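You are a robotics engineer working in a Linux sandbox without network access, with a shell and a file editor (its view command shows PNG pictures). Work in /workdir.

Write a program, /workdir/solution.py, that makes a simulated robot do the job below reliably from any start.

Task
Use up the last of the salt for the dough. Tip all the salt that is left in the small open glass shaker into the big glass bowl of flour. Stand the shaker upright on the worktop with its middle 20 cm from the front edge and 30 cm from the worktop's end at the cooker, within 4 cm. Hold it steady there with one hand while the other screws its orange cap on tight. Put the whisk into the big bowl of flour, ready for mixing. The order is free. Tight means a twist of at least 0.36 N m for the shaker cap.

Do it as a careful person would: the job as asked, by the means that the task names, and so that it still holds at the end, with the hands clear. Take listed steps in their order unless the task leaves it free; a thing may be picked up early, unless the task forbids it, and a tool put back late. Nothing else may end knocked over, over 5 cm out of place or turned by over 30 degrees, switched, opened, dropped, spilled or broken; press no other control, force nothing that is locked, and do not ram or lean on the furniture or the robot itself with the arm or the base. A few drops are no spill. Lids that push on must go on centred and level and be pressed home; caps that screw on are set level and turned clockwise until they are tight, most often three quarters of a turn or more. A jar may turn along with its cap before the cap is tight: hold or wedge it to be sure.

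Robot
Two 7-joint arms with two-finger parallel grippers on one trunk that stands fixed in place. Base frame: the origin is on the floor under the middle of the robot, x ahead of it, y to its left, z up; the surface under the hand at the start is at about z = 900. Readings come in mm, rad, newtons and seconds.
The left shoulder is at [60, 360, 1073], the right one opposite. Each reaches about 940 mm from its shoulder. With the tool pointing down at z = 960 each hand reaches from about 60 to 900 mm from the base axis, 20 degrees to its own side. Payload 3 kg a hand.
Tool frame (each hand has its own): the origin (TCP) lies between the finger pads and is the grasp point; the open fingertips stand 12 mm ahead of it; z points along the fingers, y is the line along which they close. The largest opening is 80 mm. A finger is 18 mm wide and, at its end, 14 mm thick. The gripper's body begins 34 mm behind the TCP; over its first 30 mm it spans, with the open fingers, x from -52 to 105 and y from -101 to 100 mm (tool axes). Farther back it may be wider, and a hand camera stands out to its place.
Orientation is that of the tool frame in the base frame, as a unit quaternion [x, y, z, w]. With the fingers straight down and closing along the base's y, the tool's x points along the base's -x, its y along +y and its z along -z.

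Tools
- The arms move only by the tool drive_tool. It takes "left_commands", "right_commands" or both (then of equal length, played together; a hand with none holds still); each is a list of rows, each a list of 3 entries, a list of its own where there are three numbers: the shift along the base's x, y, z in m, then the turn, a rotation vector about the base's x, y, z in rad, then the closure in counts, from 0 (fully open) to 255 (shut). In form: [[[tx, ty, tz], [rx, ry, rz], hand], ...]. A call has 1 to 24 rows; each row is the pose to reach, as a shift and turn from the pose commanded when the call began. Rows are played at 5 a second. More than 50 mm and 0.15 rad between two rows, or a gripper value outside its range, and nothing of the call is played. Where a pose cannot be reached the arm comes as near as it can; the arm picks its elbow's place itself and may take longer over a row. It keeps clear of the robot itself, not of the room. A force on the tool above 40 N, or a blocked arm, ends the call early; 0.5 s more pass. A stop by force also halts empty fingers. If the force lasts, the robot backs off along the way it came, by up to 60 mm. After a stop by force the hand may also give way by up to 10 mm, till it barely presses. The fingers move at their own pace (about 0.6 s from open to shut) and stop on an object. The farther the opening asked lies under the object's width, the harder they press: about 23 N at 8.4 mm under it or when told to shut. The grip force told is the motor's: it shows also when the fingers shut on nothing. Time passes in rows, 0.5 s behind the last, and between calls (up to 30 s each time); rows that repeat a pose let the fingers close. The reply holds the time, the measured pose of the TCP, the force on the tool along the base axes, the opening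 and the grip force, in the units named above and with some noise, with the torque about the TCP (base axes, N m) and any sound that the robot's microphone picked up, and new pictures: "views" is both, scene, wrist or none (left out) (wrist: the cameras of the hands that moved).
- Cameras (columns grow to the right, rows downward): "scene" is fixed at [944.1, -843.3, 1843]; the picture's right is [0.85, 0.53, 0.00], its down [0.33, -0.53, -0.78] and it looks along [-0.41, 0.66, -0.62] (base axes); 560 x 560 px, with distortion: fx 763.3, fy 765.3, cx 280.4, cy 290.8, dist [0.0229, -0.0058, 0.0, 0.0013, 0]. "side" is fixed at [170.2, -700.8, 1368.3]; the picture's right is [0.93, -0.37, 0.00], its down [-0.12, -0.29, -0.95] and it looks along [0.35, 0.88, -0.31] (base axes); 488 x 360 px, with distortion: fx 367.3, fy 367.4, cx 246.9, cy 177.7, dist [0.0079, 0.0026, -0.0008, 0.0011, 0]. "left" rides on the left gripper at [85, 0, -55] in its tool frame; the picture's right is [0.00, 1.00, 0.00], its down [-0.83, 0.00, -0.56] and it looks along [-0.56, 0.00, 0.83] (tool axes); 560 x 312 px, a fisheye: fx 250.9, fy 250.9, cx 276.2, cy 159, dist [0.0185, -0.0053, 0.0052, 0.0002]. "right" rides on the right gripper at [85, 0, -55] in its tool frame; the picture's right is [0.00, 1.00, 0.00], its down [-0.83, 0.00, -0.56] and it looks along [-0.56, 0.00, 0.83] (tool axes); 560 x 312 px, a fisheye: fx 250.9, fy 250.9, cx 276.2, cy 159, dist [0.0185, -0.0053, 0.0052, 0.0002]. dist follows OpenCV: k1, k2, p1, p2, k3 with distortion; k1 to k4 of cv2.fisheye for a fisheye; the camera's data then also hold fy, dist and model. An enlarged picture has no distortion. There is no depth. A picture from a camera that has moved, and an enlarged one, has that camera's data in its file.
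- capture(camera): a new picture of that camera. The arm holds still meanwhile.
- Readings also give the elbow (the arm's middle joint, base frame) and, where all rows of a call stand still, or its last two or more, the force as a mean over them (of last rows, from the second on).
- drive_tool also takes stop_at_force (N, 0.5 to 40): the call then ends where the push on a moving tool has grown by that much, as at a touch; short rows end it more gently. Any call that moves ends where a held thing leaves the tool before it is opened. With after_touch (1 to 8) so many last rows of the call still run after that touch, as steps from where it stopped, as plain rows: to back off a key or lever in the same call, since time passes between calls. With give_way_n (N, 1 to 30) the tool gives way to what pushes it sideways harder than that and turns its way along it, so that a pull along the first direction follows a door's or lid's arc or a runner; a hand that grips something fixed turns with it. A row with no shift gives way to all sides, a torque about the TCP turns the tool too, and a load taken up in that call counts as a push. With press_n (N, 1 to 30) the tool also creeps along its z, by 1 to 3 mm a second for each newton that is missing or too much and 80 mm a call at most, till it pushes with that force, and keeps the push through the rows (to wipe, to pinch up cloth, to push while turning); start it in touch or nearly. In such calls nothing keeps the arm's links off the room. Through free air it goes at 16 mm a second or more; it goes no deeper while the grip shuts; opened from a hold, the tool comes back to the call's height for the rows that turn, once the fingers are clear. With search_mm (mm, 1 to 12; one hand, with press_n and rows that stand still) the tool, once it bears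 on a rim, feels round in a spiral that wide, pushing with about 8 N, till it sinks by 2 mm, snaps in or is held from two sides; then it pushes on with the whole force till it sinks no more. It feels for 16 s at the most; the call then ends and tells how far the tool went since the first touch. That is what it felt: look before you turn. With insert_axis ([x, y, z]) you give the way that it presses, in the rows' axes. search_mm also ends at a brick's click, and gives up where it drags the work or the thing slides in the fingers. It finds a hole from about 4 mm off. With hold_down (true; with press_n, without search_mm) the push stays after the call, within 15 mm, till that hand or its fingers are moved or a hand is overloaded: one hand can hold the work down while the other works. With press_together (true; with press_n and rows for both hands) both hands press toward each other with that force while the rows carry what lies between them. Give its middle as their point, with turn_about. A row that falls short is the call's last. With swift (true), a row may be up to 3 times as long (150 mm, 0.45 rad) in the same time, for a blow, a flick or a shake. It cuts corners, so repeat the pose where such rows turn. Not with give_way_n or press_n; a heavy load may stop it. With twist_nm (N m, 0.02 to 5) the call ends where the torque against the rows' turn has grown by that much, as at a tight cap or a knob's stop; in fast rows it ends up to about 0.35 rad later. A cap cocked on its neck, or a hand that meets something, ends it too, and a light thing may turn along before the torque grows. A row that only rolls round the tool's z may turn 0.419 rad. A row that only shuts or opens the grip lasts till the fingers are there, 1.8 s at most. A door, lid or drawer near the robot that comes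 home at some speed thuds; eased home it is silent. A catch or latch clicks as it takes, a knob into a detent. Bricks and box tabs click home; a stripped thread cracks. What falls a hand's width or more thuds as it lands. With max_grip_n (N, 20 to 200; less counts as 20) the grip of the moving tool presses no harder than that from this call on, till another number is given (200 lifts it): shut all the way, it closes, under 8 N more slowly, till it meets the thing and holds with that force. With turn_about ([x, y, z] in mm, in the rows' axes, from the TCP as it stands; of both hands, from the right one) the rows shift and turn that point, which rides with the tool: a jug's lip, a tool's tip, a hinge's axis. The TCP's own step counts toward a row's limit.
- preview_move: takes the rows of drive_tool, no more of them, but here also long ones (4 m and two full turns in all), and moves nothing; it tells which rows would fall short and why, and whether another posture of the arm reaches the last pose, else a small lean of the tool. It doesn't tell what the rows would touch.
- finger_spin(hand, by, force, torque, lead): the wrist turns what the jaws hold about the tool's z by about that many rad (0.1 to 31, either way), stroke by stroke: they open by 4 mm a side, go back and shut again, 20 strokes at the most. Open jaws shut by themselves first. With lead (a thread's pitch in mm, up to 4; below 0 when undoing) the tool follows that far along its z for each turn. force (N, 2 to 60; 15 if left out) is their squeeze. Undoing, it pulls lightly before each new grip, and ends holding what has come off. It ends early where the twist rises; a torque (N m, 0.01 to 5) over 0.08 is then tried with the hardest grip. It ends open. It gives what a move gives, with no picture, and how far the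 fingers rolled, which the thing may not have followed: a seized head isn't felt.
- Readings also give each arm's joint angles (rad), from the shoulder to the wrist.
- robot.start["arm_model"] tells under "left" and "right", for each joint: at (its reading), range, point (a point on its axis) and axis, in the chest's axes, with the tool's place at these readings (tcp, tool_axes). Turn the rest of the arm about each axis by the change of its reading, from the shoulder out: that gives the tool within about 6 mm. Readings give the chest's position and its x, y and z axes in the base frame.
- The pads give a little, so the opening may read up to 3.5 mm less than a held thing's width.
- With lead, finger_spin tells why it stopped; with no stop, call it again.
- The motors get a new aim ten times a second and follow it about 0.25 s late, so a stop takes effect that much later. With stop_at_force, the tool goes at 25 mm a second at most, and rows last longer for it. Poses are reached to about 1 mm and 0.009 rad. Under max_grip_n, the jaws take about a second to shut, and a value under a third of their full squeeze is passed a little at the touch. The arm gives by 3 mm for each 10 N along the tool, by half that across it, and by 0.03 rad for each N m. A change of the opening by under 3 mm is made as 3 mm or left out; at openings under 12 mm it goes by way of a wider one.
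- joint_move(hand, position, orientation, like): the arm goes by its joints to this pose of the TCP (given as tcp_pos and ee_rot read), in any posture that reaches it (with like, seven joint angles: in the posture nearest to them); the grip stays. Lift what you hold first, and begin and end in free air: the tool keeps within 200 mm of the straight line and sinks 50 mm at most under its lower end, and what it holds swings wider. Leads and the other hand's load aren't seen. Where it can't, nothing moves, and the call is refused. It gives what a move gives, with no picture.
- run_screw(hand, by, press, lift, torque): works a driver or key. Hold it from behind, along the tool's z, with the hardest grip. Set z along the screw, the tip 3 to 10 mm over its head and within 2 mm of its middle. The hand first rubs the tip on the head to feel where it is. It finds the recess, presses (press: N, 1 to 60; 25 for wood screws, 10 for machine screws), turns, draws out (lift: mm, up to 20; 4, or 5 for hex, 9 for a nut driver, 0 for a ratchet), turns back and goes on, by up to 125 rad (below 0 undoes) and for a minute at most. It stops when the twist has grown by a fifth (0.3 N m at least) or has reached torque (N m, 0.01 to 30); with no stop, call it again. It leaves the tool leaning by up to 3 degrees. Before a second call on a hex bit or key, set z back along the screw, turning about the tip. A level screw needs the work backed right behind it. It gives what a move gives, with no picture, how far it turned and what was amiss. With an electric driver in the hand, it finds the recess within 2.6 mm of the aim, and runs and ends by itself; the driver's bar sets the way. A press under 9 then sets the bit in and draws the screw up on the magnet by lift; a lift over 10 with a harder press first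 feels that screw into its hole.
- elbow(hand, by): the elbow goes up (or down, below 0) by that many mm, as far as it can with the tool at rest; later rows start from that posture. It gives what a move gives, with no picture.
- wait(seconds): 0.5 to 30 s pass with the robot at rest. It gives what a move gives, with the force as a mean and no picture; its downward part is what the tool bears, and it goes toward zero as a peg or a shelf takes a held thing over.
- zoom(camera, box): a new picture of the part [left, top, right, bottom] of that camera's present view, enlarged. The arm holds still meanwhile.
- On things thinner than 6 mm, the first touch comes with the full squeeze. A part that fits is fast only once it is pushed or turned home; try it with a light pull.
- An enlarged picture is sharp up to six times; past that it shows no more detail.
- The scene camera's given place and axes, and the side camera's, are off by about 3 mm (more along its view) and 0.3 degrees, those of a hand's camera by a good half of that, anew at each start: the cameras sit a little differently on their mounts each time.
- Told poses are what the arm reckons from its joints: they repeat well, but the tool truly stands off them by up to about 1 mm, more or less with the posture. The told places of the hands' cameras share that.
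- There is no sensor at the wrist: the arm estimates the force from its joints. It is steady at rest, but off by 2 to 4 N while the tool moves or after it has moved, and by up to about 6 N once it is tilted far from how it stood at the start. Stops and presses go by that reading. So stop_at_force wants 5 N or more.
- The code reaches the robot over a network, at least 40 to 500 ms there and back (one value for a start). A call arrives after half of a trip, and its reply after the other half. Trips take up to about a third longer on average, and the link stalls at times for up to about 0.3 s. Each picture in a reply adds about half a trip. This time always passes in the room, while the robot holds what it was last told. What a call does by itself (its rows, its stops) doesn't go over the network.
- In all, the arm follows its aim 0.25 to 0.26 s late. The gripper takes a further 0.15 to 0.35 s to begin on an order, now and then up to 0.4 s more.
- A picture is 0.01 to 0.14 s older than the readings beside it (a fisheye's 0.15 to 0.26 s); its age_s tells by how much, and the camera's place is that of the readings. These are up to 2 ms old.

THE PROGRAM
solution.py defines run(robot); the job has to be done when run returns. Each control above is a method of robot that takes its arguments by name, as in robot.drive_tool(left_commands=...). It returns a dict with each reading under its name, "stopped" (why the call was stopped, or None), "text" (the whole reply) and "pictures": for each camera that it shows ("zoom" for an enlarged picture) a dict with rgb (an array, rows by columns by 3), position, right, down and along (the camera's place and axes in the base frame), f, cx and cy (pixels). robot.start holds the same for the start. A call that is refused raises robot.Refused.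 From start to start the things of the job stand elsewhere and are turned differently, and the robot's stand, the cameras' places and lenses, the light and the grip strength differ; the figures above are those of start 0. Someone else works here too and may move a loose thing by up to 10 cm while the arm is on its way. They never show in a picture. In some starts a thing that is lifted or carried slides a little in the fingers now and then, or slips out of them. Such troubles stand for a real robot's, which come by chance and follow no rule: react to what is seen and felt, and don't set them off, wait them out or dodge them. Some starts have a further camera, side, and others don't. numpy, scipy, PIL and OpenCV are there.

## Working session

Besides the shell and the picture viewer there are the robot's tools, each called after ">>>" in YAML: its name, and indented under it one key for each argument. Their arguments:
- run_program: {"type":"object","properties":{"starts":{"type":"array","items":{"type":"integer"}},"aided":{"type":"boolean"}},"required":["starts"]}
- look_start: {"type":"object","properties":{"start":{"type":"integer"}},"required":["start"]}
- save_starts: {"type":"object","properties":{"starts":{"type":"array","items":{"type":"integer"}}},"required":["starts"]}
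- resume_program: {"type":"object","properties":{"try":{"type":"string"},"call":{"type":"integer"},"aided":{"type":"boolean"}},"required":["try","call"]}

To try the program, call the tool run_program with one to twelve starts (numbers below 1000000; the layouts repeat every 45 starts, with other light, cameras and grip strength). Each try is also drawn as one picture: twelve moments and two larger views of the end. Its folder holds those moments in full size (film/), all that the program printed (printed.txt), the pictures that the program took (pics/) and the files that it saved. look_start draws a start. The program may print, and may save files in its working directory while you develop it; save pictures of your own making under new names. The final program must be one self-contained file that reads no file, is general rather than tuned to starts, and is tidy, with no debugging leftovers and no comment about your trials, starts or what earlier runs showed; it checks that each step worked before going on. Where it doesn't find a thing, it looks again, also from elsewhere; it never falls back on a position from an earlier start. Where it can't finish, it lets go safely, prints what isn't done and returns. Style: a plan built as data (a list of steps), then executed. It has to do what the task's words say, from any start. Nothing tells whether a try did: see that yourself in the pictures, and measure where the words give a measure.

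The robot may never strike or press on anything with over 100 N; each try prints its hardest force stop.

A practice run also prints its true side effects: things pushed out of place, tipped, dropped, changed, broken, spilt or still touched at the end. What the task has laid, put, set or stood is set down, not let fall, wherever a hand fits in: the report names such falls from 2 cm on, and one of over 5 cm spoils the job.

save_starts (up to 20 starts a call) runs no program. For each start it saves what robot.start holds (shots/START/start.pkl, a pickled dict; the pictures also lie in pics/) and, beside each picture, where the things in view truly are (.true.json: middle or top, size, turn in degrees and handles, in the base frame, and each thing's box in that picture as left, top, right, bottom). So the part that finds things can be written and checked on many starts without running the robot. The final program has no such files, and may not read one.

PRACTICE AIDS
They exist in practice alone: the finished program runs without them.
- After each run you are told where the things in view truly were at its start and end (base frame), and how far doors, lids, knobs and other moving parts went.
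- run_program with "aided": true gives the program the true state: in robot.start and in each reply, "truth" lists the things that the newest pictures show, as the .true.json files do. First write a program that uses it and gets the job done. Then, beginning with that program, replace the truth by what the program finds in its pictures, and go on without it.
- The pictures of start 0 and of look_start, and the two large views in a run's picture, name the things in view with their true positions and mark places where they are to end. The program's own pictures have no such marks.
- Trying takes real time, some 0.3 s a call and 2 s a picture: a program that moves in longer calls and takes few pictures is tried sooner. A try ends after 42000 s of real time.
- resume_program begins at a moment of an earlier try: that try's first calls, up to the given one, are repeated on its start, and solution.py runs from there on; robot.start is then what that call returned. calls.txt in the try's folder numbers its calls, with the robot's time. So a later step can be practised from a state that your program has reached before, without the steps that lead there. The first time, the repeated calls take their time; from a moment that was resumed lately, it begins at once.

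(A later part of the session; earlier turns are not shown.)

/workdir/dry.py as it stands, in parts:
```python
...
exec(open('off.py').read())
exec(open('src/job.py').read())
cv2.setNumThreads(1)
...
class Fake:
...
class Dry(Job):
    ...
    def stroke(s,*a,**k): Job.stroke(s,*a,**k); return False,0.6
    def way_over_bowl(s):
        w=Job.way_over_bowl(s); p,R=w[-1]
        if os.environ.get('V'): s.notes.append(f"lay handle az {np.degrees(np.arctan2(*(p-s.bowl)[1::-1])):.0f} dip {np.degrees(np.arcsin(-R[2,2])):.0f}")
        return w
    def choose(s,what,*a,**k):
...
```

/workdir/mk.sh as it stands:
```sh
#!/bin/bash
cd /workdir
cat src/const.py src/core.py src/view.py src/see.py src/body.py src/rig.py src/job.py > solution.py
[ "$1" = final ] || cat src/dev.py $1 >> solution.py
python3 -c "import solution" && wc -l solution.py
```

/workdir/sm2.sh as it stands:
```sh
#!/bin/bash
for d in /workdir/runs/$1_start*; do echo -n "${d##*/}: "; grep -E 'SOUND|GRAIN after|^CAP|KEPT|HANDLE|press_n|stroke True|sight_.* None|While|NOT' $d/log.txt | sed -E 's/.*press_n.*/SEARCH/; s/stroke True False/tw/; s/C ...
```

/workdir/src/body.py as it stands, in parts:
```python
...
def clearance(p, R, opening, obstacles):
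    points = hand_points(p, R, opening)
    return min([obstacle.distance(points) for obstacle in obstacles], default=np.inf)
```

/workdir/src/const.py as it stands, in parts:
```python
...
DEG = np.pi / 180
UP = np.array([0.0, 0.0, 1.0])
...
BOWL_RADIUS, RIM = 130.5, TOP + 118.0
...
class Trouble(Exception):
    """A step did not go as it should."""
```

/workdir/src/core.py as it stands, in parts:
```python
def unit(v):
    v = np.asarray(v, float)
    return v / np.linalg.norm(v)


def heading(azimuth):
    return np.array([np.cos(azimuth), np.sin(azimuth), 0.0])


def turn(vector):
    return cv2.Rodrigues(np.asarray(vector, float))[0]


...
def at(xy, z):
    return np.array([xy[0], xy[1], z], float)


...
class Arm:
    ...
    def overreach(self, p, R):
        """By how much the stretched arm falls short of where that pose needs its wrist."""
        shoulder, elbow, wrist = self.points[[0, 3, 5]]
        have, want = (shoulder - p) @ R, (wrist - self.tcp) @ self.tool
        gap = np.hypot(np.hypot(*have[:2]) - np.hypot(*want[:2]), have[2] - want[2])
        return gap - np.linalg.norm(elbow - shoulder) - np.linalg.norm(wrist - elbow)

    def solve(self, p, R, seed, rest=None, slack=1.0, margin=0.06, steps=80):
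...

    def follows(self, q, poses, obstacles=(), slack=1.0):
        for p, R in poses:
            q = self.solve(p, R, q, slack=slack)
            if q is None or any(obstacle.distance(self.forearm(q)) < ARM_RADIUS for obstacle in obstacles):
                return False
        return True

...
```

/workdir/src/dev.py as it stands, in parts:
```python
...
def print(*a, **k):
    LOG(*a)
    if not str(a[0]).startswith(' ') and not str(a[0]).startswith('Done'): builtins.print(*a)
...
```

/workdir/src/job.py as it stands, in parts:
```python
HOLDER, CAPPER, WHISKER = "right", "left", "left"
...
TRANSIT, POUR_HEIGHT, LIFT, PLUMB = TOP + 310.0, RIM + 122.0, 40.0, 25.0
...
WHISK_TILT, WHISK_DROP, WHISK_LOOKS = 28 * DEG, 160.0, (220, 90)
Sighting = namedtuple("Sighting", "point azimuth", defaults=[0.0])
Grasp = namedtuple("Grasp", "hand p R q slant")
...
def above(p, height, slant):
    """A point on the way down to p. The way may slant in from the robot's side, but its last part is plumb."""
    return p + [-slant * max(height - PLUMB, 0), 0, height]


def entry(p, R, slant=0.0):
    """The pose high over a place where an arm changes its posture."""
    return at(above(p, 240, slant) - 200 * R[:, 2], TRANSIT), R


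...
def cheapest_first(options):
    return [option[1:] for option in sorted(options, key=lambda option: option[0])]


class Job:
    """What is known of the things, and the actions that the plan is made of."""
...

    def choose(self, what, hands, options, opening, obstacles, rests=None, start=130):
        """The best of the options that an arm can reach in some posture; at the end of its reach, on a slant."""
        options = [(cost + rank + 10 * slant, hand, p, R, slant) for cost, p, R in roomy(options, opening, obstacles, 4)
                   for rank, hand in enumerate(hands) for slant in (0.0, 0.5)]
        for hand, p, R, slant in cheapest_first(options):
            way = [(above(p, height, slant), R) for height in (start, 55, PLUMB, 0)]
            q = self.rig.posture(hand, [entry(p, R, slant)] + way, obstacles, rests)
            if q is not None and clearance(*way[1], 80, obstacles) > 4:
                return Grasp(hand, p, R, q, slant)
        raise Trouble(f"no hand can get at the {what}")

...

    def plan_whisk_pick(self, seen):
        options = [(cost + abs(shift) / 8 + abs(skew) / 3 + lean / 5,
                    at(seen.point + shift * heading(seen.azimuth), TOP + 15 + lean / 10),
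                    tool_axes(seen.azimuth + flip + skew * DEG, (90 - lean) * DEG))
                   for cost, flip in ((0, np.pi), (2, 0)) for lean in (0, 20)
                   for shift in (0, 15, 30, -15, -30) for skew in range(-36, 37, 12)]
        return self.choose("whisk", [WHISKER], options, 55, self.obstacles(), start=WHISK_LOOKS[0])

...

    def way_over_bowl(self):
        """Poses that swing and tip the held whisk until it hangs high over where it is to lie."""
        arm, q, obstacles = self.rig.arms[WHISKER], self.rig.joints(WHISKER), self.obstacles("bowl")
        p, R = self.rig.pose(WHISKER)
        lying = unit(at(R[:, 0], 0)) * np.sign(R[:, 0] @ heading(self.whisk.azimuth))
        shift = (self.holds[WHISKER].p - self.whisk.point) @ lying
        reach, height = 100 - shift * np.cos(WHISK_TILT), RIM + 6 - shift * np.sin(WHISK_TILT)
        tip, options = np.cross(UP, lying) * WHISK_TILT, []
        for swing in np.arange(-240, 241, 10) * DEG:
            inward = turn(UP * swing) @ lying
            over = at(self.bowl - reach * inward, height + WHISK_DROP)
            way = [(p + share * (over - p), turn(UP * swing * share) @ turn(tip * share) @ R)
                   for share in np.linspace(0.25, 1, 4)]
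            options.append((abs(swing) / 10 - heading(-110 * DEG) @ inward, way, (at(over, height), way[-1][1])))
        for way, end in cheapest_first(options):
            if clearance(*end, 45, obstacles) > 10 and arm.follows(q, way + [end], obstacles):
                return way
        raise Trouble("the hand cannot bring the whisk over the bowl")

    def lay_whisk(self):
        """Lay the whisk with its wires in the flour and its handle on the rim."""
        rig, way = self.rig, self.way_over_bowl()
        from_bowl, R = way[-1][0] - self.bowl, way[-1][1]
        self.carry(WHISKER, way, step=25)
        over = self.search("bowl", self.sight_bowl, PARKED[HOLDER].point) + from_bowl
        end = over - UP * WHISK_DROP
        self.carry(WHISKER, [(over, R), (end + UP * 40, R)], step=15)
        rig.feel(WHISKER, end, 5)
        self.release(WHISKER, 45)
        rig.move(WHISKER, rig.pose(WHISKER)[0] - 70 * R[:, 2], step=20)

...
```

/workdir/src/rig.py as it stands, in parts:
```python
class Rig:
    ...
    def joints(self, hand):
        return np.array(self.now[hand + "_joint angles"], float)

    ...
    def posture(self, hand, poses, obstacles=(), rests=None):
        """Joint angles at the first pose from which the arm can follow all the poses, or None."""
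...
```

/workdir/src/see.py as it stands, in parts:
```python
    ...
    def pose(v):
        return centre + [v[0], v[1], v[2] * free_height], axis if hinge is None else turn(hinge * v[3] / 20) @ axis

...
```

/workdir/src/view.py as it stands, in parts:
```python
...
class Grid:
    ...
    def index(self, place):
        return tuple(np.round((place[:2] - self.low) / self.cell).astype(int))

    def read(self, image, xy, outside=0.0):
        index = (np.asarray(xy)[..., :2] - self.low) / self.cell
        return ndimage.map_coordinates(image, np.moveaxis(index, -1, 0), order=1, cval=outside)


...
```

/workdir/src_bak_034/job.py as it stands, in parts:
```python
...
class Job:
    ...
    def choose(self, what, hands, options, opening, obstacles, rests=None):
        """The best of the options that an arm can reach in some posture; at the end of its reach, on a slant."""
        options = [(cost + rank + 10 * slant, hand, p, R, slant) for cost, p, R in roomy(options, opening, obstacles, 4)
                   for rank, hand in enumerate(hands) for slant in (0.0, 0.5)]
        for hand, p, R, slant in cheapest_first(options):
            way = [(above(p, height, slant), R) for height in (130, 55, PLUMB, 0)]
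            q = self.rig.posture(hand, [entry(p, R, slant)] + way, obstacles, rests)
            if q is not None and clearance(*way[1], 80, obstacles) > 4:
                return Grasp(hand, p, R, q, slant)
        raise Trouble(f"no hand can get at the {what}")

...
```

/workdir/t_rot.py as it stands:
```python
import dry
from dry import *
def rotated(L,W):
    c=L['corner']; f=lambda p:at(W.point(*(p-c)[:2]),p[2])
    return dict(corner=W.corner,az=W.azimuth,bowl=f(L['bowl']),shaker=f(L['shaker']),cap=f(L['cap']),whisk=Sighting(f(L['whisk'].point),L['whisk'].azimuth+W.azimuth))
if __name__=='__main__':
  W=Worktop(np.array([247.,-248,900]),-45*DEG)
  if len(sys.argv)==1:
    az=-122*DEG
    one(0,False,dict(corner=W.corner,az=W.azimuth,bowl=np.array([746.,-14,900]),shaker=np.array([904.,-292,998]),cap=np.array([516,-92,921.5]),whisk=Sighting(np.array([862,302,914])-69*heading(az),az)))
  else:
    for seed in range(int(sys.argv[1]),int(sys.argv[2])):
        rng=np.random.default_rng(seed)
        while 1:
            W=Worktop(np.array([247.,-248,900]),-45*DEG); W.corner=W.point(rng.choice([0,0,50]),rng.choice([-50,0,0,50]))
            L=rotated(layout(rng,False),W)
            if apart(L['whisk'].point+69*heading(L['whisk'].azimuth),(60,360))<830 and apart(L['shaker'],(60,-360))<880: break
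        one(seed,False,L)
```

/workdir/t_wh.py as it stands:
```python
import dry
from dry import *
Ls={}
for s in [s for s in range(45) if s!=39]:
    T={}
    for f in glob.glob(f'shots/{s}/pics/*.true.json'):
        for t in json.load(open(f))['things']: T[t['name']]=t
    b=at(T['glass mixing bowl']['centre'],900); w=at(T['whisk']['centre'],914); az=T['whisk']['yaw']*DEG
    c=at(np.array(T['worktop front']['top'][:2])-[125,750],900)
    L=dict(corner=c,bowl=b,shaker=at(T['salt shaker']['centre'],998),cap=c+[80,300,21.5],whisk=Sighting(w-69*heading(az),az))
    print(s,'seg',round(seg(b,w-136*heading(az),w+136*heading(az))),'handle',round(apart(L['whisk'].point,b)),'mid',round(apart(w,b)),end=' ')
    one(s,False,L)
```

```bash
cd /workdir && grep -c FAIL /tmp/wh.txt; grep -oE "'(slant|skew|lay|FAIL|short|HAND|ARM)[^']*'" /tmp/wh.txt | tr '\n' ' ' | sed "s/'skew/\n'skew/g" | sort | uniq -c | sort -rn | head -50; cat > t_lay2.py <<'E'
import dry
from dry import *
rb=Fake(); job=Dry(rb); job.bowl=np.array([749.,-15,900]); job.shaker=np.array([591.,-188,998]); job.notes=[]
az=28*DEG; job.whisk=Sighting(np.array([751,202,914.]),az)
g=job.plan_whisk_pick(job.whisk); arm=job.rig.arms['left']; print(g, job.notes)
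q=g.q
for h in (130,55,0,90,173): q=arm.solve(above(g.p,h,g.slant),g.R,q); print(h,q,arm.overreach(above(g.p,h,g.slant),g.R))
R=g.R; p=above(g.p,173,g.slant); lying=unit(at(R[:,0],0))*np.sign(R[:,0]@heading(az)); tip=np.cross(UP,lying)*WHISK_TILT
for ang in range(-240,241,20):
    swing=ang*DEG; inward=turn(UP*swing)@lying; over=at(job.bowl-100*inward,RIM+166)
    way=[(p+s*(over-p),turn(UP*swing*s)@turn(tip*s)@R) for s in (.25,.5,.75,1)]; way.append((over-UP*160,way[-1][1]))
    qq=q; r=[]
    for w in way:
        qq=arm.solve(*w,qq) if qq is not None else None; r.append(None if qq is None else round(qq[6],1))
    print(ang,'handle az',(208+ang+180)%360-180,[round(arm.overreach(*w)) for w in way],r)
E
V=1 python3 t_lay2.py
```

```text
0
      5 'skew 0 shift 0 lean 0' 'lay handle az 77 dip 62' 
      4 'skew 0 shift 0 lean 0' 'lay handle az 80 dip 62' 
      3 'skew 0 shift 0 lean 0' 'lay handle az 75 dip 62' 
      3 'skew 0 shift 0 lean 0' 'lay handle az 73 dip 62' 
      3 'skew 0 shift 0 lean 0' 'lay handle az 71 dip 62' 
      3 'skew -0 shift 0 lean 0' 'lay handle az 75 dip 62' 
      2 'skew 0 shift 0 lean 0' 'lay handle az 64 dip 62' 
      2 'skew 0 shift 0 lean 0' 'lay handle az 60 dip 62' 
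      2 'skew -0 shift 0 lean 0' 'lay handle az 80 dip 62' 
      2 'skew -0 shift 0 lean 0' 'lay handle az 68 dip 62' 
      1 'skew 0 shift 0 lean 0' 'lay handle az 76 dip 62' 
      1 'skew 0 shift 0 lean 0' 'lay handle az 74 dip 62' 
      1 'skew 0 shift 0 lean 0' 'lay handle az 72 dip 62' 
      1 'skew 0 shift 0 lean 0' 'lay handle az 70 dip 62' 
      1 'skew 0 shift 0 lean 0' 'lay handle az 68 dip 62' 
      1 'skew 0 shift 0 lean 0' 'lay handle az 66 dip 62' 
      1 'skew 0 shift 0 lean 0' 'lay handle az 65 dip 62' 
      1 'skew 0 shift 0 lean 0' 'lay handle az 63 dip 62' 
      1 'skew 0 shift 0 lean 0' 'lay handle az 62 dip 62' 
      1 'skew 0 shift 0 lean 0' 'lay handle az 61 dip 62' 
      1 'skew -0 shift 0 lean 0' 'lay handle az 60 dip 62' 
      1 
Grasp(hand='left', p=array([764.24, 209.04, 915.  ]), R=array([[-0.77, -0.64, -0.  ],
       [-0.64,  0.77, -0.  ],
       [ 0.  ,  0.  , -1.  ]]), q=array([ 0.22,  0.75, -0.02,  0.58,  0.02,  1.8 ,  0.91]), slant=0.0) ['skew -12 shift 15 lean 0']
130 [ 0.23  0.58 -0.02  1.31  0.01  1.25  0.9 ] -62.40357224344518
55 [ 0.23  0.63 -0.02  1.42  0.01  1.09  0.9 ] -78.76430632816835
0 [ 0.23  0.69 -0.02  1.46  0.02  0.99  0.9 ] -85.368913786701
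90 [ 0.23  0.6  -0.02  1.37  0.01  1.17  0.9 ] -72.15854843095065
173 [ 0.23  0.57 -0.02  1.22  0.01  1.36  0.9 ] -49.407167184740274
-240 handle az -32 [19, 64, 50, 34, -4] [None, None, None, None, None]
-220 handle az -12 [18, 68, 61, 33, -6] [None, None, None, None, None]
-200 handle az 8 [15, 67, 67, 32, -9] [None, None, None, None, None]
-180 handle az 28 [9, 60, 68, 32, -11] [None, None, None, None, None]
-160 handle az 48 [1, 50, 64, 35, -11] [np.float64(0.3), None, None, None, None]
-140 handle az 68 [-8, 36, 57, 40, -8] [np.float64(0.4), None, None, None, None]
-120 handle az 88 [-17, 23, 49, 47, -4] [np.float64(0.4), None, None, None, None]
-100 handle az 108 [-25, 9, 40, 54, 2] [np.float64(0.5), None, None, None, None]
-80 handle az 128 [-31, -2, 31, 59, 5] [np.float64(0.6), np.float64(0.4), None, None, None]
-60 handle az 148 [-34, -9, 23, 60, 6] [np.float64(0.7), np.float64(0.5), None, None, None]
-40 handle az 168 [-35, -12, 18, 55, 2] [np.float64(0.8), np.float64(0.7), None, None, None]
-20 handle az -172 [-34, -12, 16, 48, -3] [np.float64(0.9), np.float64(0.9), None, None, None]
0 handle az -152 [-30, -8, 16, 41, -8] [np.float64(1.0), np.float64(1.1), None, None, None]
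20 handle az -132 [-24, -1, 18, 35, -11] [np.float64(1.1), np.float64(1.3), None, None, None]
40 handle az -112 [-19, 5, 21, 32, -11] [np.float64(1.2), None, None, None, None]
60 handle az -92 [-13, 11, 24, 32, -9] [np.float64(1.2), None, None, None, None]
80 handle az -72 [-9, 14, 24, 33, -6] [np.float64(1.3), None, None, None, None]
100 handle az -52 [-6, 14, 21, 33, -4] [np.float64(1.4), None, None, None, None]
120 handle az -32 [-7, 9, 13, 34, -4] [np.float64(1.5), None, None, None, None]
140 handle az -12 [-10, -1, 2, 33, -6] [np.float64(1.5), None, None, None, None]
160 handle az 8 [-15, -14, -13, 32, -9] [np.float64(1.6), None, None, None, None]
180 handle az 28 [-23, -32, -29, 32, -11] [np.float64(1.7), None, None, None, None]
200 handle az 48 [-33, -51, -45, 35, -11] [np.float64(1.7), None, None, None, None]
220 handle az 68 [-43, -70, -56, 40, -8] [np.float64(1.8), None, None, None, None]
240 handle az 88 [-53, -86, -62, 47, -4] [np.float64(1.9), None, None, None, None]
```

```bash
cd /workdir && python3 - <<'E'
s=open('src/job.py').read()
def rep(a,b,n=1):
    global s
    assert s.count(a)==n,(a,s.count(a))
    s=s.replace(a,b)
rep("def choose(self, what, hands, options, opening, obstacles, rests=None, start=130):","def choose(self, what, hands, options, opening, obstacles, rests=None, suits=lambda grasp: True):")
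rep("for height in (start, 55, PLUMB, 0)]","for height in (130, 55, PLUMB, 0)]")
rep('''            q = self.rig.posture(hand, [entry(p, R, slant)] + way, obstacles, rests)
            if q is not None and clearance(*way[1], 80, obstacles) > 4:
                return Grasp(hand, p, R, q, slant)
''','''            grasp = Grasp(hand, p, R, self.rig.posture(hand, [entry(p, R, slant)] + way, obstacles, rests), slant)
            if grasp.q is not None and clearance(*way[1], 80, obstacles) > 4 and suits(grasp):
                return grasp
''')
rep('''    def plan_whisk_pick(self, seen):
''','''    def plan_whisk_pick(self, seen):
        def can_be_laid(grasp):
            return self.way_over_bowl(grasp.p, above(grasp.p, WHISK_LOOKS[0], grasp.slant), grasp.R, grasp.q)

''')
rep("self.obstacles(), start=WHISK_LOOKS[0])","self.obstacles(), suits=can_be_laid)")
a=s.index('    def way_over_bowl(self):'); b=s.index('        from_bowl, R = way[-1][0]')
s=s[:a]+'''    def way_over_bowl(self, grip, p, R, q):
        """Poses that swing and tip the lifted whisk until it hangs high over where it is to lie, or None."""
        arm, obstacles = self.rig.arms[WHISKER], self.obstacles("bowl")
        lying = unit(at(R[:, 0], 0)) * np.sign(R[:, 0] @ heading(self.whisk.azimuth))
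        shift = (grip - self.whisk.point) @ lying
        reach, height = 100 - shift * np.cos(WHISK_TILT), RIM + 6 - shift * np.sin(WHISK_TILT)
        tip, options = np.cross(UP, lying) * WHISK_TILT, []
        for swing in np.arange(-240, 241, 10) * DEG:
            inward = turn(UP * swing) @ lying
            over = at(self.bowl - reach * inward, height + WHISK_DROP)
            way = [(p + share * (over - p), turn(UP * swing * share) @ turn(tip * share) @ R)
                   for share in np.linspace(0, 1, 5)]
            options.append((abs(swing) / 10 - heading(-110 * DEG) @ inward, way, (at(over, height), way[-1][1])))
        for way, end in cheapest_first(options):
            if arm.follows(q, way + [end], obstacles) and clearance(*end, 45, obstacles) > 10:
                return way[1:]
        return None

    def lay_whisk(self):
        """Lay the whisk with its wires in the flour and its handle on the rim."""
        rig = self.rig
        way = self.way_over_bowl(self.holds[WHISKER].p, *rig.pose(WHISKER), rig.joints(WHISKER))
        if way is None:
            raise Trouble("the hand cannot bring the whisk over the bowl")
'''+s[b:]
open('src/job.py','w').write(s)
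s=open('src/core.py').read()
rep('''    def follows(self, q, poses, obstacles=(), slack=1.0):
        for p, R in poses:''','''    def follows(self, q, poses, obstacles=(), slack=1.0):
        if any(self.overreach(p, R) > slack for p, R in poses):
            return False
        for p, R in poses:''')
open('src/core.py','w').write(s)
s=open('dry.py').read()
rep('''    def way_over_bowl(s):
        w=Job.way_over_bowl(s); p,R=w[-1]
        if os.environ.get('V'): s.notes.append(f"lay handle az {np.degrees(np.arctan2(*(p-s.bowl)[1::-1])):.0f} dip {np.degrees(np.arcsin(-R[2,2])):.0f}")
        return w''','''    def lay_whisk(s):
        Job.lay_whisk(s); p,R=s.rig.pose('left'); p=p+70*R[:,2]
        if os.environ.get('V'): s.notes.append(f"lay handle az {np.degrees(np.arctan2(*(p-s.bowl)[1::-1])):.0f} dip {np.degrees(np.arcsin(-R[2,2])):.0f}")''')
open('dry.py','w').write(s)
E
V=1 python3 t_rot.py; (V=1 python3 t_wh.py > /tmp/wh.txt &) ; V=1 python3 t_rot.py 0 40 | sed -E "s/'shaker az[^']*', //g; s/'cap az[^']*', //g; s/'to \[[^']*\][^']*', //g"
```

```text
0 ['r-45/55 room 86', 'shaker az 55 q [-0.3, -0.6, -0.1, 2.7, 1.5, 1.3, 1.1]', 'cap az -25 q [0.9, -0.2, 0.0, 2.1, -0.2, 0.9, -2.6]', 'shaker az 55 q [-0.3, -0.6, -0.1, 2.7, 1.5, 1.3, 1.1]', 'to [591.0, -188.0, 1000.0] az -95 dip 65', 'slant whisk', 'skew 0 shift 0 lean 20', 'lay handle az 38 dip 42'] | c [247, -248] b [746, -14] s [904, -292] cap [516, -92] w [899, 361] -122
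0 ['r-53/70 room 110', 'FAIL take_whisk: no hand can get at the whisk'] | c [212, -283] b [718, 27] s [815, -274] cap [480, -128] w [916, 165] 133
1 ['r-75/90 room 44', 'slant whisk', 'skew 0 shift 30 lean 0', 'lay handle az -25 dip 62'] | c [247, -248] b [697, -8] s [650, -233] cap [516, -92] w [783, 195] 5
2 ['r-68/90 room 118', 'slant whisk', 'skew -12 shift 0 lean 20', 'lay handle az -70 dip 42'] | c [247, -248] b [749, -15] s [739, -320] cap [516, -92] w [751, 202] 28
3 ['r-60/70 room 97', 'slant whisk', 'skew -12 shift 15 lean 20', 'lay handle az -69 dip 42'] | c [212, -283] b [740, 3] s [795, -296] cap [480, -128] w [899, 209] 109
4 ['r-60/70 room 146', 'skew 0 shift 30 lean 20', 'lay handle az 48 dip 42'] | c [212, -283] b [714, -50] s [781, -396] cap [480, -128] w [893, 141] -212
5 ['r-53/70 room 177', 'slant whisk', 'skew 0 shift 30 lean 20', 'lay handle az 66 dip 42'] | c [247, -248] b [698, -2] s [817, -370] cap [516, -92] w [912, 143] -224
6 ['r-45/90 room 34', 'slant whisk', 'skew -24 shift 0 lean 20', 'lay handle az -72 dip 42'] | c [212, -283] b [714, -50] s [769, -258] cap [480, -128] w [884, 173] 94
7 ['r-60/90 room 108', 'slant whisk', 'skew -12 shift 30 lean 20', 'lay handle az 65 dip 42'] | c [247, -248] b [711, -7] s [729, -299] cap [516, -92] w [902, 147] 123
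8 ['r-45/70 room 202', 'FAIL take_whisk: no hand can get at the whisk'] | c [247, -248] b [716, 57] s [838, -352] cap [516, -92] w [884, 202] -197
9 ['r-30/70 room 70', 'skew 0 shift 0 lean 20', 'lay handle az 40 dip 42'] | c [247, -248] b [749, -15] s [885, -265] cap [516, -92] w [868, 254] -160
10 ['r-60/90 room 142', 'slant whisk', 'skew 0 shift 0 lean 0', 'lay handle az -42 dip 62'] | c [247, -248] b [726, 30] s [760, -293] cap [516, -92] w [804, 264] 8
11 ['r-30/55 room 32', 'slant whisk', 'skew 0 shift 15 lean 20', 'lay handle az 39 dip 42'] | c [282, -283] b [732, -32] s [914, -212] cap [551, -128] w [917, 159] -201
12 ['r-82/90 room 74', 'slant whisk', 'skew 0 shift 0 lean 20', 'lay handle az -75 dip 42'] | c [247, -248] b [749, -15] s [663, -256] cap [516, -92] w [758, 203] 45
13 ['r-23/70 room 70', 'skew 0 shift -15 lean 0', 'lay handle az 75 dip 62'] | c [212, -283] b [650, 28] s [844, -168] cap [480, -128] w [772, 226] 15
14 ['r-82/90 room 109', 'slant whisk', 'skew 0 shift 15 lean 20', 'lay handle az 42 dip 42'] | c [247, -248] b [749, -15] s [656, -298] cap [516, -92] w [927, 247] -198
15 ['r-15/70 room 69', 'slant whisk', 'skew -0 shift 0 lean 20', 'lay handle az 61 dip 42'] | c [212, -283] b [673, -31] s [884, -209] cap [480, -128] w [904, 317] -129
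16 ['r82/70 room 36', 'slant whisk', 'skew 0 shift 0 lean 20', 'lay handle az 66 dip 42'] | c [247, -248] b [727, 10] s [800, -182] cap [516, -92] w [911, 289] -154
17 ['r-60/90 room 122', 'skew 0 shift 0 lean 20', 'lay handle az 66 dip 42'] | c [247, -248] b [731, 35] s [724, -281] cap [516, -92] w [887, 269] -174
18 ['r-37/70 room 60', 'slant whisk', 'skew 0 shift 30 lean 20', 'lay handle az 14 dip 42'] | c [247, -319] b [749, -85] s [879, -318] cap [516, -163] w [925, 153] -206
19 ['r-60/70 room 80', 'slant whisk', 'skew 0 shift 15 lean 20', 'lay handle az 46 dip 42'] | c [247, -248] b [749, -15] s [807, -296] cap [516, -92] w [934, 210] -194
20 ['r-60/70 room 129', 'FAIL take_whisk: no hand can get at the whisk'] | c [282, -283] b [816, 10] s [807, -345] cap [551, -128] w [939, 190] -184
21 ['r-8/70 room 49', 'skew 0 shift 30 lean 0', 'lay handle az 17 dip 62'] | c [212, -283] b [714, -50] s [896, -251] cap [480, -128] w [723, 197] 27
22 ['r-60/90 room 139', 'skew -0 shift 0 lean 20', 'lay handle az 114 dip 82'] | c [212, -283] b [714, -50] s [667, -390] cap [480, -128] w [789, 207] 34
23 ['r-60/70 room 151', 'slant whisk', 'skew 0 shift 0 lean 20', 'lay handle az 54 dip 42'] | c [212, -283] b [735, -4] s [788, -367] cap [480, -128] w [877, 343] -106
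24 ['r-75/90 room 115', 'slant whisk', 'skew 24 shift 30 lean 20', 'lay handle az -10 dip 42', "ARM (-5, 'left', 'lay_whisk')"] | c [282, -283] b [784, -50] s [714, -344] cap [551, -128] w [881, 279] -96
25 ['r-23/55 room 38', 'slant whisk', 'skew 0 shift 30 lean 20', 'lay handle az 42 dip 42'] | c [247, -248] b [749, -15] s [926, -222] cap [516, -92] w [941, 204] -178
26 ['r-45/70 room 37', 'slant whisk', 'skew 0 shift 30 lean 20', 'lay handle az -0 dip 42', "ARM (-5, 'left', 'lay_whisk')"] | c [282, -283] b [784, -50] s [856, -279] cap [551, -128] w [872, 285] -110
27 ['r-45/90 room 183', 'slant whisk', 'skew 0 shift 30 lean 20', 'lay handle az -65 dip 42'] | c [247, -248] b [749, -15] s [744, -415] cap [516, -92] w [903, 206] 115
28 ['r68/55 room 38', 'slant whisk', 'skew -36 shift 15 lean 20', 'lay handle az -77 dip 42'] | c [282, -213] b [784, 21] s [868, -185] cap [551, -57] w [849, 237] 57
29 ['r-60/90 room 99', 'slant whisk', 'skew 0 shift 0 lean 20', 'lay handle az 67 dip 42'] | c [212, -283] b [702, -12] s [699, -301] cap [480, -128] w [903, 181] -173
30 ['r-45/90 room 193', 'slant whisk', 'skew 0 shift 0 lean 20', 'lay handle az 67 dip 42'] | c [212, -283] b [709, 36] s [737, -366] cap [480, -128] w [915, 226] -203
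31 ['r-68/90 room 65', 'skew -0 shift 0 lean 20', 'lay handle az 111 dip 82'] | c [212, -283] b [714, -50] s [686, -298] cap [480, -128] w [762, 217] 31
32 ['r-45/90 room 232', 'FAIL take_whisk: no hand can get at the whisk'] | c [247, -319] b [775, -33] s [748, -483] cap [516, -163] w [890, 159] -176
33 ['r-53/70 room 98', 'slant whisk', 'skew 0 shift 0 lean 20', 'lay handle az 46 dip 42'] | c [212, -283] b [714, -50] s [802, -341] cap [480, -128] w [920, 287] -154
34 ['r-45/55 room 91', 'slant whisk', 'skew 0 shift 0 lean 20', 'lay handle az 124 dip 82'] | c [247, -248] b [749, -15] s [910, -299] cap [516, -92] w [845, 208] 74
35 ['r-75/90 room 114', 'slant whisk', 'skew 12 shift 0 lean 20', 'lay handle az 36 dip 42'] | c [247, -248] b [767, 5] s [626, -282] cap [516, -92] w [866, 318] -92
36 ['r-53/90 room 129', 'slant whisk', 'skew 0 shift 15 lean 0', 'lay handle az -158 dip 62'] | c [212, -283] b [701, 22] s [771, -283] cap [480, -128] w [811, 225] 12
37 ['r-23/70 room 30', 'slant whisk', 'skew -0 shift 30 lean 20', 'lay handle az 48 dip 42'] | c [247, -248] b [749, -15] s [878, -221] cap [516, -92] w [933, 180] -212
38 ['r-30/70 room 38', 'slant whisk', 'skew 0 shift 0 lean 20', 'lay handle az 66 dip 42'] | c [247, -248] b [687, 5] s [841, -181] cap [516, -92] w [897, 173] -204
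39 ['r-60/90 room 158', 'skew 12 shift 30 lean 20', 'lay handle az -58 dip 42'] | c [212, -283] b [654, -13] s [646, -366] cap [480, -128] w [838, 119] 124
```

```bash
cd /workdir && python3 - <<'E'
s=open('src/job.py').read()
a="TOP + 15 + lean / 10),"; assert s.count(a)==1
s=s.replace(a,"TOP + 15 + lean / 10 + max(shift, 0) / 12),")
open('src/job.py','w').write(s)
E
grep -c FAIL /tmp/wh.txt; grep -oE "'(slant|skew|FAIL|short|HAND|ARM)[^']*'" /tmp/wh.txt | sed 's/-0/0/' | sort | uniq -c; ./mk.sh; cat runs/034_start44/printed.txt; head -40 runs/034_start44/calls.txt | tr '\n' ';'
```

```text
0
     44 'skew 0 shift 0 lean 0'
1542 solution.py
While trying to tip the salt into the bowl: joint_move was refused (it found no way there; nothing moved).
Done: find the worktop's corner and the bowl.
Done: tip the salt into the bowl.
Done: stand the shaker in its place and screw its cap on.
Done: put the whisk into the bowl.
1 0.2 s capture;2 0.6 s capture;3 2.3 s drive_tool;4 4.2 s drive_tool;5 4.4 s capture;6 6.9 s drive_tool;7 7.2 s capture;8 10.0 s drive_tool;9 10.2 s capture;10 11.8 s zoom;11 12.2 s capture;12 17.0 s joint_move;13 18.4 s drive_tool;14 20.5 s drive_tool;15 20.8 s zoom;16 22.5 s drive_tool;17 22.8 s zoom;18 24.7 s drive_tool;19 27.9 s drive_tool;20 29.8 s drive_tool;21 30.1 s capture;22 31.9 s drive_tool;23 35.3 s drive_tool;24 37.9 s drive_tool;25 39.9 s drive_tool;26 41.8 s drive_tool;27 44.6 s drive_tool;28 46.2 s drive_tool;29 47.6 s drive_tool;30 50.9 s joint_move;31 53.7 s joint_move;32 55.4 s drive_tool;33 57.6 s drive_tool;34 57.9 s zoom;35 59.6 s drive_tool;36 64.8 s drive_tool;37 66.8 s drive_tool;38 67.0 s zoom;39 70.0 s drive_tool;40 70.2 s zoom;
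```

>>> run_program:
  starts: [84,89]
  aided: true

```text
start 84: the program ran to its end; ended at 379 s after 160 calls; force stops 0; side effects: none; picture: runs/036_start84/film.png
truly, at the start (base frame, mm): salt shaker middle [904.0, -292.0, 949.0], turned 144.0 degrees; glass mixing bowl middle [750.0, -14.0, 959.0], turned -135.0 degrees; worktop front top [866.0, 194.0, 900.0], turned -135.0 degrees; whisk middle [862.0, 302.0, 922.0], turned -122.0 degrees
truly, at the end (base frame, mm): salt shaker middle [593.0, -189.0, 949.0], turned 130.0 degrees; glass mixing bowl middle [750.0, -14.0, 959.0], turned -135.0 degrees; worktop front top [866.0, 194.0, 900.0], turned -135.0 degrees; whisk middle [769.0, 2.0, 991.0], turned -142.0 degrees; shaker cap middle [593.0, -189.0, 991.0], turned 161.0 degrees
truly, parts that move: kitchen scale tare button slides from 0 (shut) to 2 (open) mm: -0 at the start, -0 to -0 on the way, -0 at the end; top baking unit drawer slides from 0 (shut) to 475 (open) mm: 0 at the start, 0 to 0 on the way, 0 at the end; second baking unit drawer slides from 0 (shut) to 475 (open) mm: 0 at the start, 0 to 0 on the way, 0 at the end; cooker front left knob turns from 180 (shut) to 0 (open) degrees: 180 at the start, 180 to 180 on the way, 180 at the end; right baking cupboard door turns from 0 (shut) to 108 (open) degrees: 0 at the start, 0 to 0 on the way, 0 at the end

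start 89: the program ran to its end; ended at 362 s after 174 calls; force stops 0; side effects: none; picture: runs/036_start89/film.png
truly, at the start (base frame, mm): salt shaker middle [834.0, 13.0, 949.0], turned -109.0 degrees; glass mixing bowl middle [503.0, 157.0, 959.0], turned -172.0 degrees; worktop front top [525.0, 350.0, 900.0], turned -90.0 degrees; whisk middle [520.0, 503.0, 922.0], turned -66.0 degrees; shaker cap middle [480.0, -100.0, 911.0], turned -90.0 degrees; kitchen scale tare button middle [702.0, 195.0, 919.0], slid to -0.0 (shut 0.0, open 2.0)
truly, at the end (base frame, mm): salt shaker middle [598.0, -97.0, 949.0], turned -125.0 degrees; glass mixing bowl middle [503.0, 157.0, 959.0], turned -172.0 degrees; worktop front top [525.0, 350.0, 900.0], turned -90.0 degrees; whisk middle [507.0, 179.0, 992.0], turned -106.0 degrees
truly, parts that move: kitchen scale tare button slides from 0 (shut) to 2 (open) mm: -0 at the start, -0 to -0 on the way, -0 at the end; top baking unit drawer slides from 0 (shut) to 475 (open) mm: 0 at the start, 0 to 0 on the way, 0 at the end; second baking unit drawer slides from 0 (shut) to 475 (open) mm: 0 at the start, 0 to 0 on the way, 0 at the end; cooker front left knob turns from 180 (shut) to 0 (open) degrees: 180 at the start, 180 to 180 on the way, 180 at the end; right baking cupboard door turns from 0 (shut) to 108 (open) degrees: 0 at the start, 0 to 0 on the way, 0 at the end
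While trying to tip the salt into the bowl: the right hand was stopped: stopped in row 4 (right hand): the held thing left the tool; the commanded pose is now the measured one.
```

View /workdir/runs/036_start84/film.png

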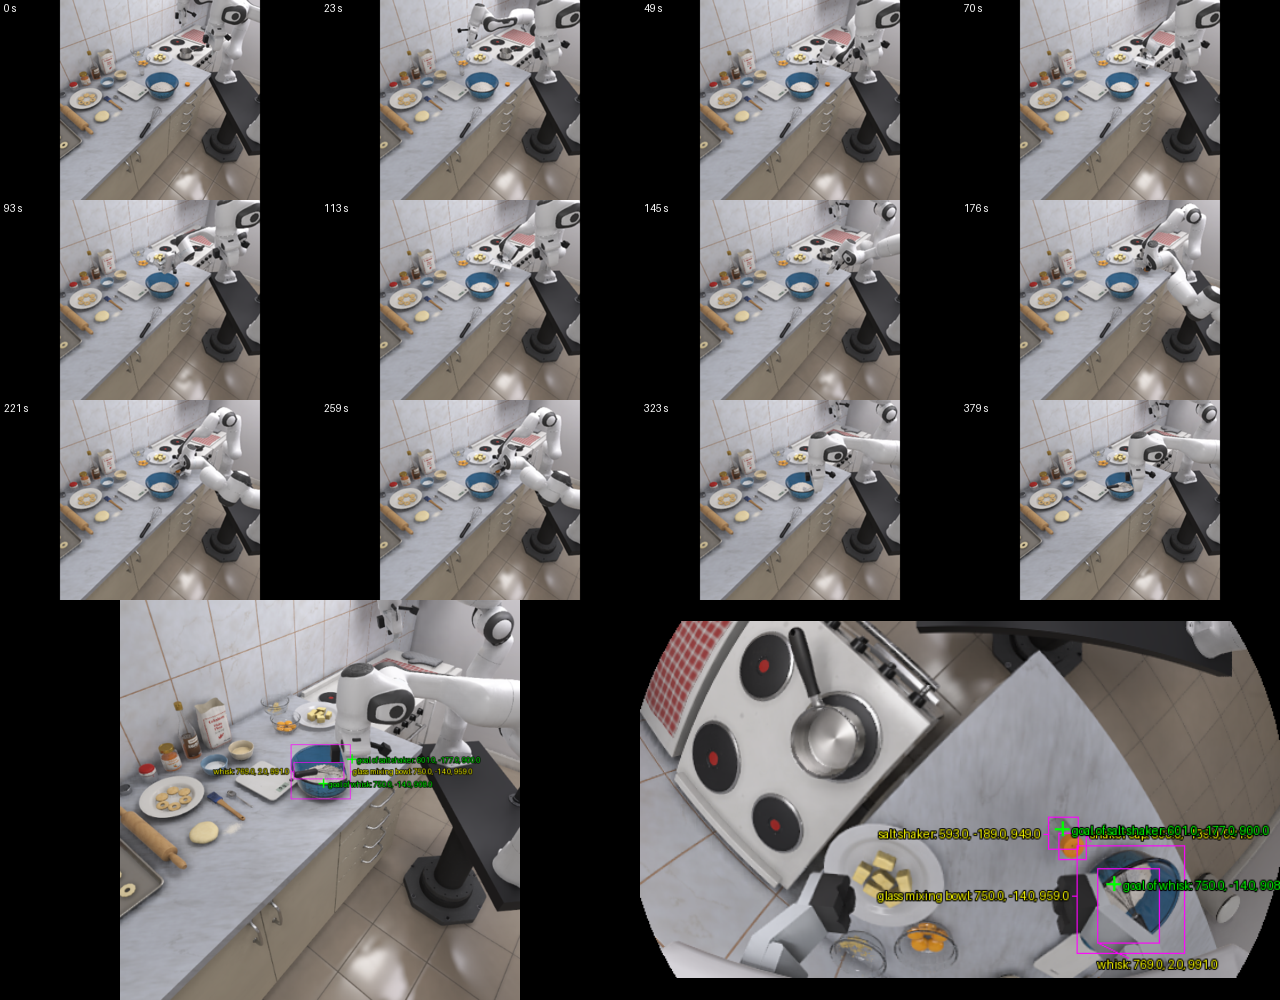

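```bash
cd /workdir; ./sm2.sh 036; grep -vE "capture|zoom" runs/036_start84/log.txt | cut -c1-170 | sed -n '1,30p;125,175p'; grep -n -B3 -A12 "== lift_shaker" runs/036_start89/log.txt | cut -c1-190 | head -40
```

```text
036_start84: gr 0.70;dz 0.2 tilt 1.0;tw 0.69;KEPT 1.0;HANDLE 0.85;
036_start89: !! the right hand was stopped: stopped in row 4 (right hand): the held thing left the tool;gr 1.08;dz -0.2 tilt 0.6;tw 0.8;KEPT 1.0;HANDLE 0.86;
        TRUE salt shaker ([904.0, -292.0, 949.0], 0, 144.0)
        TRUE glass mixing bowl ([750.0, -14.0, 959.0], 0, -135.0)
        TRUE whisk ([862.0, 302.0, 922.0], 5, -122.0)
== survey
  [3] t3.6 drive_tool left n6 [480.2, 330.1, 1375.3] F[0.8, -0.7, -2.3] w79.9 
  [4] t5.6 drive_tool right n5 [498.0, -200.3, 1374.8] F[0.2, 0.6, 0.0] w79.9 
    -> sight_worktop <<run_path>.Worktop object at 0x7fb3cbbbd2b0>
  [6] t9.1 drive_tool right n6 [429.9, -399.6, 1350.6] F[0.2, 0.3, -0.4] w79.9 
    -> sight_bowl [745.4  -7.2 900. ]
== bring_shaker
  [8] t12.6 drive_tool right n6 [600.4, -290.5, 1289.1] F[0.3, -0.4, -0.1] w79.9 
        TRUE shaker cap ([516.0, -92.0, 911.0], 0, -135.0)
    -> sight_shaker Sighting(point=array([ 903.3, -292.6,  998. ]), azimuth=0.0)
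    -> sight_bowl [745.4  -7.2 900. ]
    -> choose shaker right [ 903.3 -292.6  974.8] [ 0. 70.] [ 0.1  0.6  0.   1.  -0.1  1.2 -3. ] room 84
  [13] t22.8 joint_move right n0 [835.2, -293.1, 1209.6] F[0.4, -0.9, -0.6] w79.9 
  [14] t24.5 drive_tool right n3 [835.1, -293.0, 1209.7] F[0.4, -0.9, -0.7] w79.9 
  [15] t26.8 drive_tool right n5 [902.3, -292.4, 1105.2] F[0.5, 0.0, -0.6] w79.9 
    -> sight_shaker Sighting(point=array([ 905.1, -291.3,  998. ]), azimuth=0.0)
  [17] t29.6 drive_tool right n4 [905.4, -291.4, 1029.5] F[1.1, -0.4, -0.9] w79.9 
    -> sight_shaker Sighting(point=array([ 906., -291.,  998.]), azimuth=0.0)
  [19] t32.6 drive_tool right n3 [905.4, -291.4, 1029.6] F[1.1, -0.4, -0.8] w70.0 
  [20] t36.0 drive_tool right n12 [906.2, -290.5, 975.0] F[0.3, -0.7, 0.4] w70.0 stop_at_force=7
  [21] t38.5 drive_tool right n3 [906.2, -290.4, 975.1] F[0.2, -0.7, 0.2] w42.9 
        TRUE salt shaker ([904.0, -291.0, 949.0], 0, 144.0)
    -> sight_bowl [745.3  -7.2 900. ]
  [23] t41.4 drive_tool right n4 [906.6, -290.5, 1014.9] F[0.5, -0.9, -1.3] w42.6 
  [24] t46.2 drive_tool right n19 [593.6, -191.2, 1014.7] F[0.5, -0.9, -1.7] w41.9 
  [25] t49.0 drive_tool right n9 [593.7, -190.2, 979.5] F[-0.1, -1.2, -0.4] w41.9 stop_at_force=5
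  [26] t51.4 drive_tool right n8 [593.3, -190.4, 975.7] F[0.8, -0.2, -0.1] w41.9 stop_at_force=5 STOP stopped in row 6 (right hand): the force on the tool changed by as m
stroke False False 0.04
  [98] t230.5 drive_tool left n6 [592.2, -190.3, 1000.1] F[1.0, -1.5, -0.8] w53.8 
  [99] t232.8 drive_tool left n3 [592.5, -190.1, 1000.1] F[0.9, -1.3, -0.9] w41.6 
  [100] t235.8 drive_tool left n10 [592.0, -190.3, 999.9] F[0.2, -0.5, -0.5] w41.6 twist_nm=0.55
  [101] t237.8 drive_tool left n3 [592.1, -190.3, 999.9] F[0.0, -1.0, -0.6] w53.5 
stroke False False -0.01
  [102] t240.1 drive_tool left n6 [592.2, -190.1, 1000.6] F[0.9, -0.9, -0.7] w53.5 
  [103] t242.4 drive_tool left n3 [592.3, -190.0, 1000.4] F[1.1, -0.8, -0.5] w41.6 
  [104] t245.4 drive_tool left n10 [592.1, -189.8, 1000.2] F[1.0, -1.5, 2.9] w41.6 twist_nm=0.55
  [105] t247.4 drive_tool left n3 [591.7, -189.9, 999.6] F[0.7, -1.1, 0.4] w53.8 
stroke False False 0.02
  [106] t249.7 drive_tool left n6 [592.8, -190.6, 1000.4] F[0.3, -0.3, -1.1] w53.8 
  [107] t251.9 drive_tool left n3 [592.9, -190.5, 1000.3] F[0.4, -0.5, -1.2] w41.6 
  [108] t254.9 drive_tool left n10 [592.2, -190.5, 1000.0] F[0.0, -2.2, -0.8] w41.6 twist_nm=0.55
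  [109] t257.0 drive_tool left n3 [592.2, -190.5, 1000.0] F[-0.5, -1.2, -0.7] w53.5 
stroke False False -0.01
  [110] t259.2 drive_tool left n6 [591.5, -189.4, 999.9] F[0.4, 0.4, -0.3] w53.5 
  [111] t261.4 drive_tool left n3 [591.7, -189.3, 999.8] F[0.6, 0.5, -0.4] w41.6 
  [112] t264.5 drive_tool left n10 [592.5, -190.2, 999.8] F[0.2, 2.2, 0.1] w41.6 twist_nm=0.55
  [113] t266.5 drive_tool left n3 [592.2, -190.3, 1000.0] F[0.2, -0.3, -0.5] w53.8 
stroke False False -0.03
  [114] t268.9 drive_tool left n6 [592.2, -190.1, 1000.6] F[-0.3, -0.1, -0.6] w53.8 
  [115] t271.1 drive_tool left n3 [592.4, -190.0, 1000.6] F[0.3, -0.2, -0.4] w41.6 
  [116] t274.1 drive_tool left n10 [592.1, -190.0, 1000.3] F[1.1, -1.0, 1.5] w41.6 twist_nm=0.55
  [117] t275.9 drive_tool left n3 [592.0, -190.2, 999.3] F[0.3, -1.0, 0.0] w53.8 
stroke False False -0.02
  [118] t278.2 drive_tool left n6 [592.7, -190.0, 1000.5] F[1.3, -0.5, 0.3] w53.8 
  [119] t280.4 drive_tool left n3 [592.7, -190.0, 1000.4] F[1.2, -0.6, 0.2] w41.6 
  [120] t283.1 drive_tool left n10 [591.9, -190.1, 1000.6] F[-0.6, 0.2, -0.4] w41.6 twist_nm=0.55 STOP stopped in row 7 (left hand): the torque grew by the amount asked; 
  [121] t285.2 drive_tool left n3 [591.9, -190.0, 1000.6] F[-1.4, 0.9, -0.6] w53.5 
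stroke False True -0.13
  [122] t287.3 drive_tool left n5 [592.2, -190.1, 999.6] F[-0.1, -0.1, 0.0] w53.5 
  [123] t289.6 drive_tool left n3 [592.4, -190.0, 999.6] F[0.1, -0.1, 0.2] w41.2 
  [124] t292.4 drive_tool left n9 [592.5, -190.3, 999.6] F[-2.2, -1.6, -0.9] w41.2 
  [125] t294.3 drive_tool left n3 [592.6, -190.4, 1000.8] F[-0.4, -1.1, -0.3] w54.5 
stroke True False 0.69
== leave_shaker
  [126] t296.7 drive_tool left n7 [591.6, -190.5, 1110.8] F[0.1, -0.4, -0.6] w54.5 
  [127] t298.8 drive_tool left n3 [591.6, -190.4, 1110.6] F[0.2, -0.4, -0.6] w79.9 
  [128] t300.9 drive_tool right n3 [592.2, -190.1, 956.8] F[-2.0, -4.2, -2.0] w79.9 
  [129] t303.9 drive_tool right n10 [549.1, -250.9, 1057.0] F[-2.8, -4.9, -3.0] w79.9 
  [130] t306.7 drive_tool right n9 [433.2, -413.9, 1209.8] F[-1.7, -4.6, -1.9] w79.9 
  [131] t309.8 joint_move right n0 [429.8, -400.0, 1349.5] F[0.7, 0.5, -0.4] w79.9 
== check_cap
        TRUE salt shaker ([593.0, -189.0, 949.0], 0, 130.0)
        TRUE shaker cap ([593.0, -189.0, 991.0], 0, 161.0)
    -> sight_cap Sighting(point=array([ 592.7, -190.5, 1002. ]), azimuth=0.0)
== take_whisk
  [133] t312.9 drive_tool left n6 [569.0, -108.8, 1209.7] F[0.5, -1.7, -1.1] w79.9 
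  [134] t318.9 joint_move left n0 [719.9, 309.9, 1229.7] F[0.4, -1.7, -0.4] w79.9 
    -> sight_whisk Sighting(point=array([901.8, 362.5, 914.5]), azimuth=np.float64(4.19725100457521))
68-  [44] t76.9 drive_tool right n8 [598.3, -97.6, 976.3] F[-0.6, -0.5, 4.1] w43.2 stop_at_force=5 STOP stopped in row 6 (right hand): the force on the tool changed by as much as was asked; 
69-  [45] t78.7 drive_tool right n3 [598.3, -97.6, 976.4] F[-0.6, -0.6, 4.2] w70.2 
70-  [46] t81.5 drive_tool right n10 [486.4, -66.3, 1210.0] F[0.2, -1.8, 3.1] w70.2 
71:== lift_shaker
72-    -> choose shaker right [598. -98. 963.] [100.   8.] [-0.1  0.3 -0.2  1.7  1.3  1.9  1.1] room 124
73-  [47] t86.9 joint_move right n0 [632.5, -293.2, 1210.0] F[-1.7, 0.0, 3.0] w70.2 
74-  [48] t88.5 drive_tool right n3 [632.6, -293.1, 1210.0] F[-1.2, -0.1, 2.9] w79.9 
75-  [49] t90.7 drive_tool right n7 [610.6, -171.7, 1063.1] F[-1.0, -0.5, 2.1] w79.9 
76-  [50] tNone zoom right
77-        TRUE salt shaker ([596.0, -97.0, 949.0], 0, -110.0)
78-    -> sight_shaker Sighting(point=array([597. , -96.2, 998. ]), azimuth=0.0)
79-  [51] t92.9 drive_tool right n4 [610.0, -170.5, 987.2] F[-2.0, -0.7, 3.8] w79.9 
80-  [52] t98.0 drive_tool right n21 [597.1, -95.8, 964.0] F[-2.6, 0.2, 2.4] w79.9 stop_at_force=9
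81-  [53] t100.5 drive_tool right n3 [597.1, -96.0, 963.8] F[-2.9, 0.7, 3.0] w43.2 
82-  [54] tNone zoom right
83-        TRUE salt shaker ([597.0, -97.0, 949.0], 1, -111.0)
```

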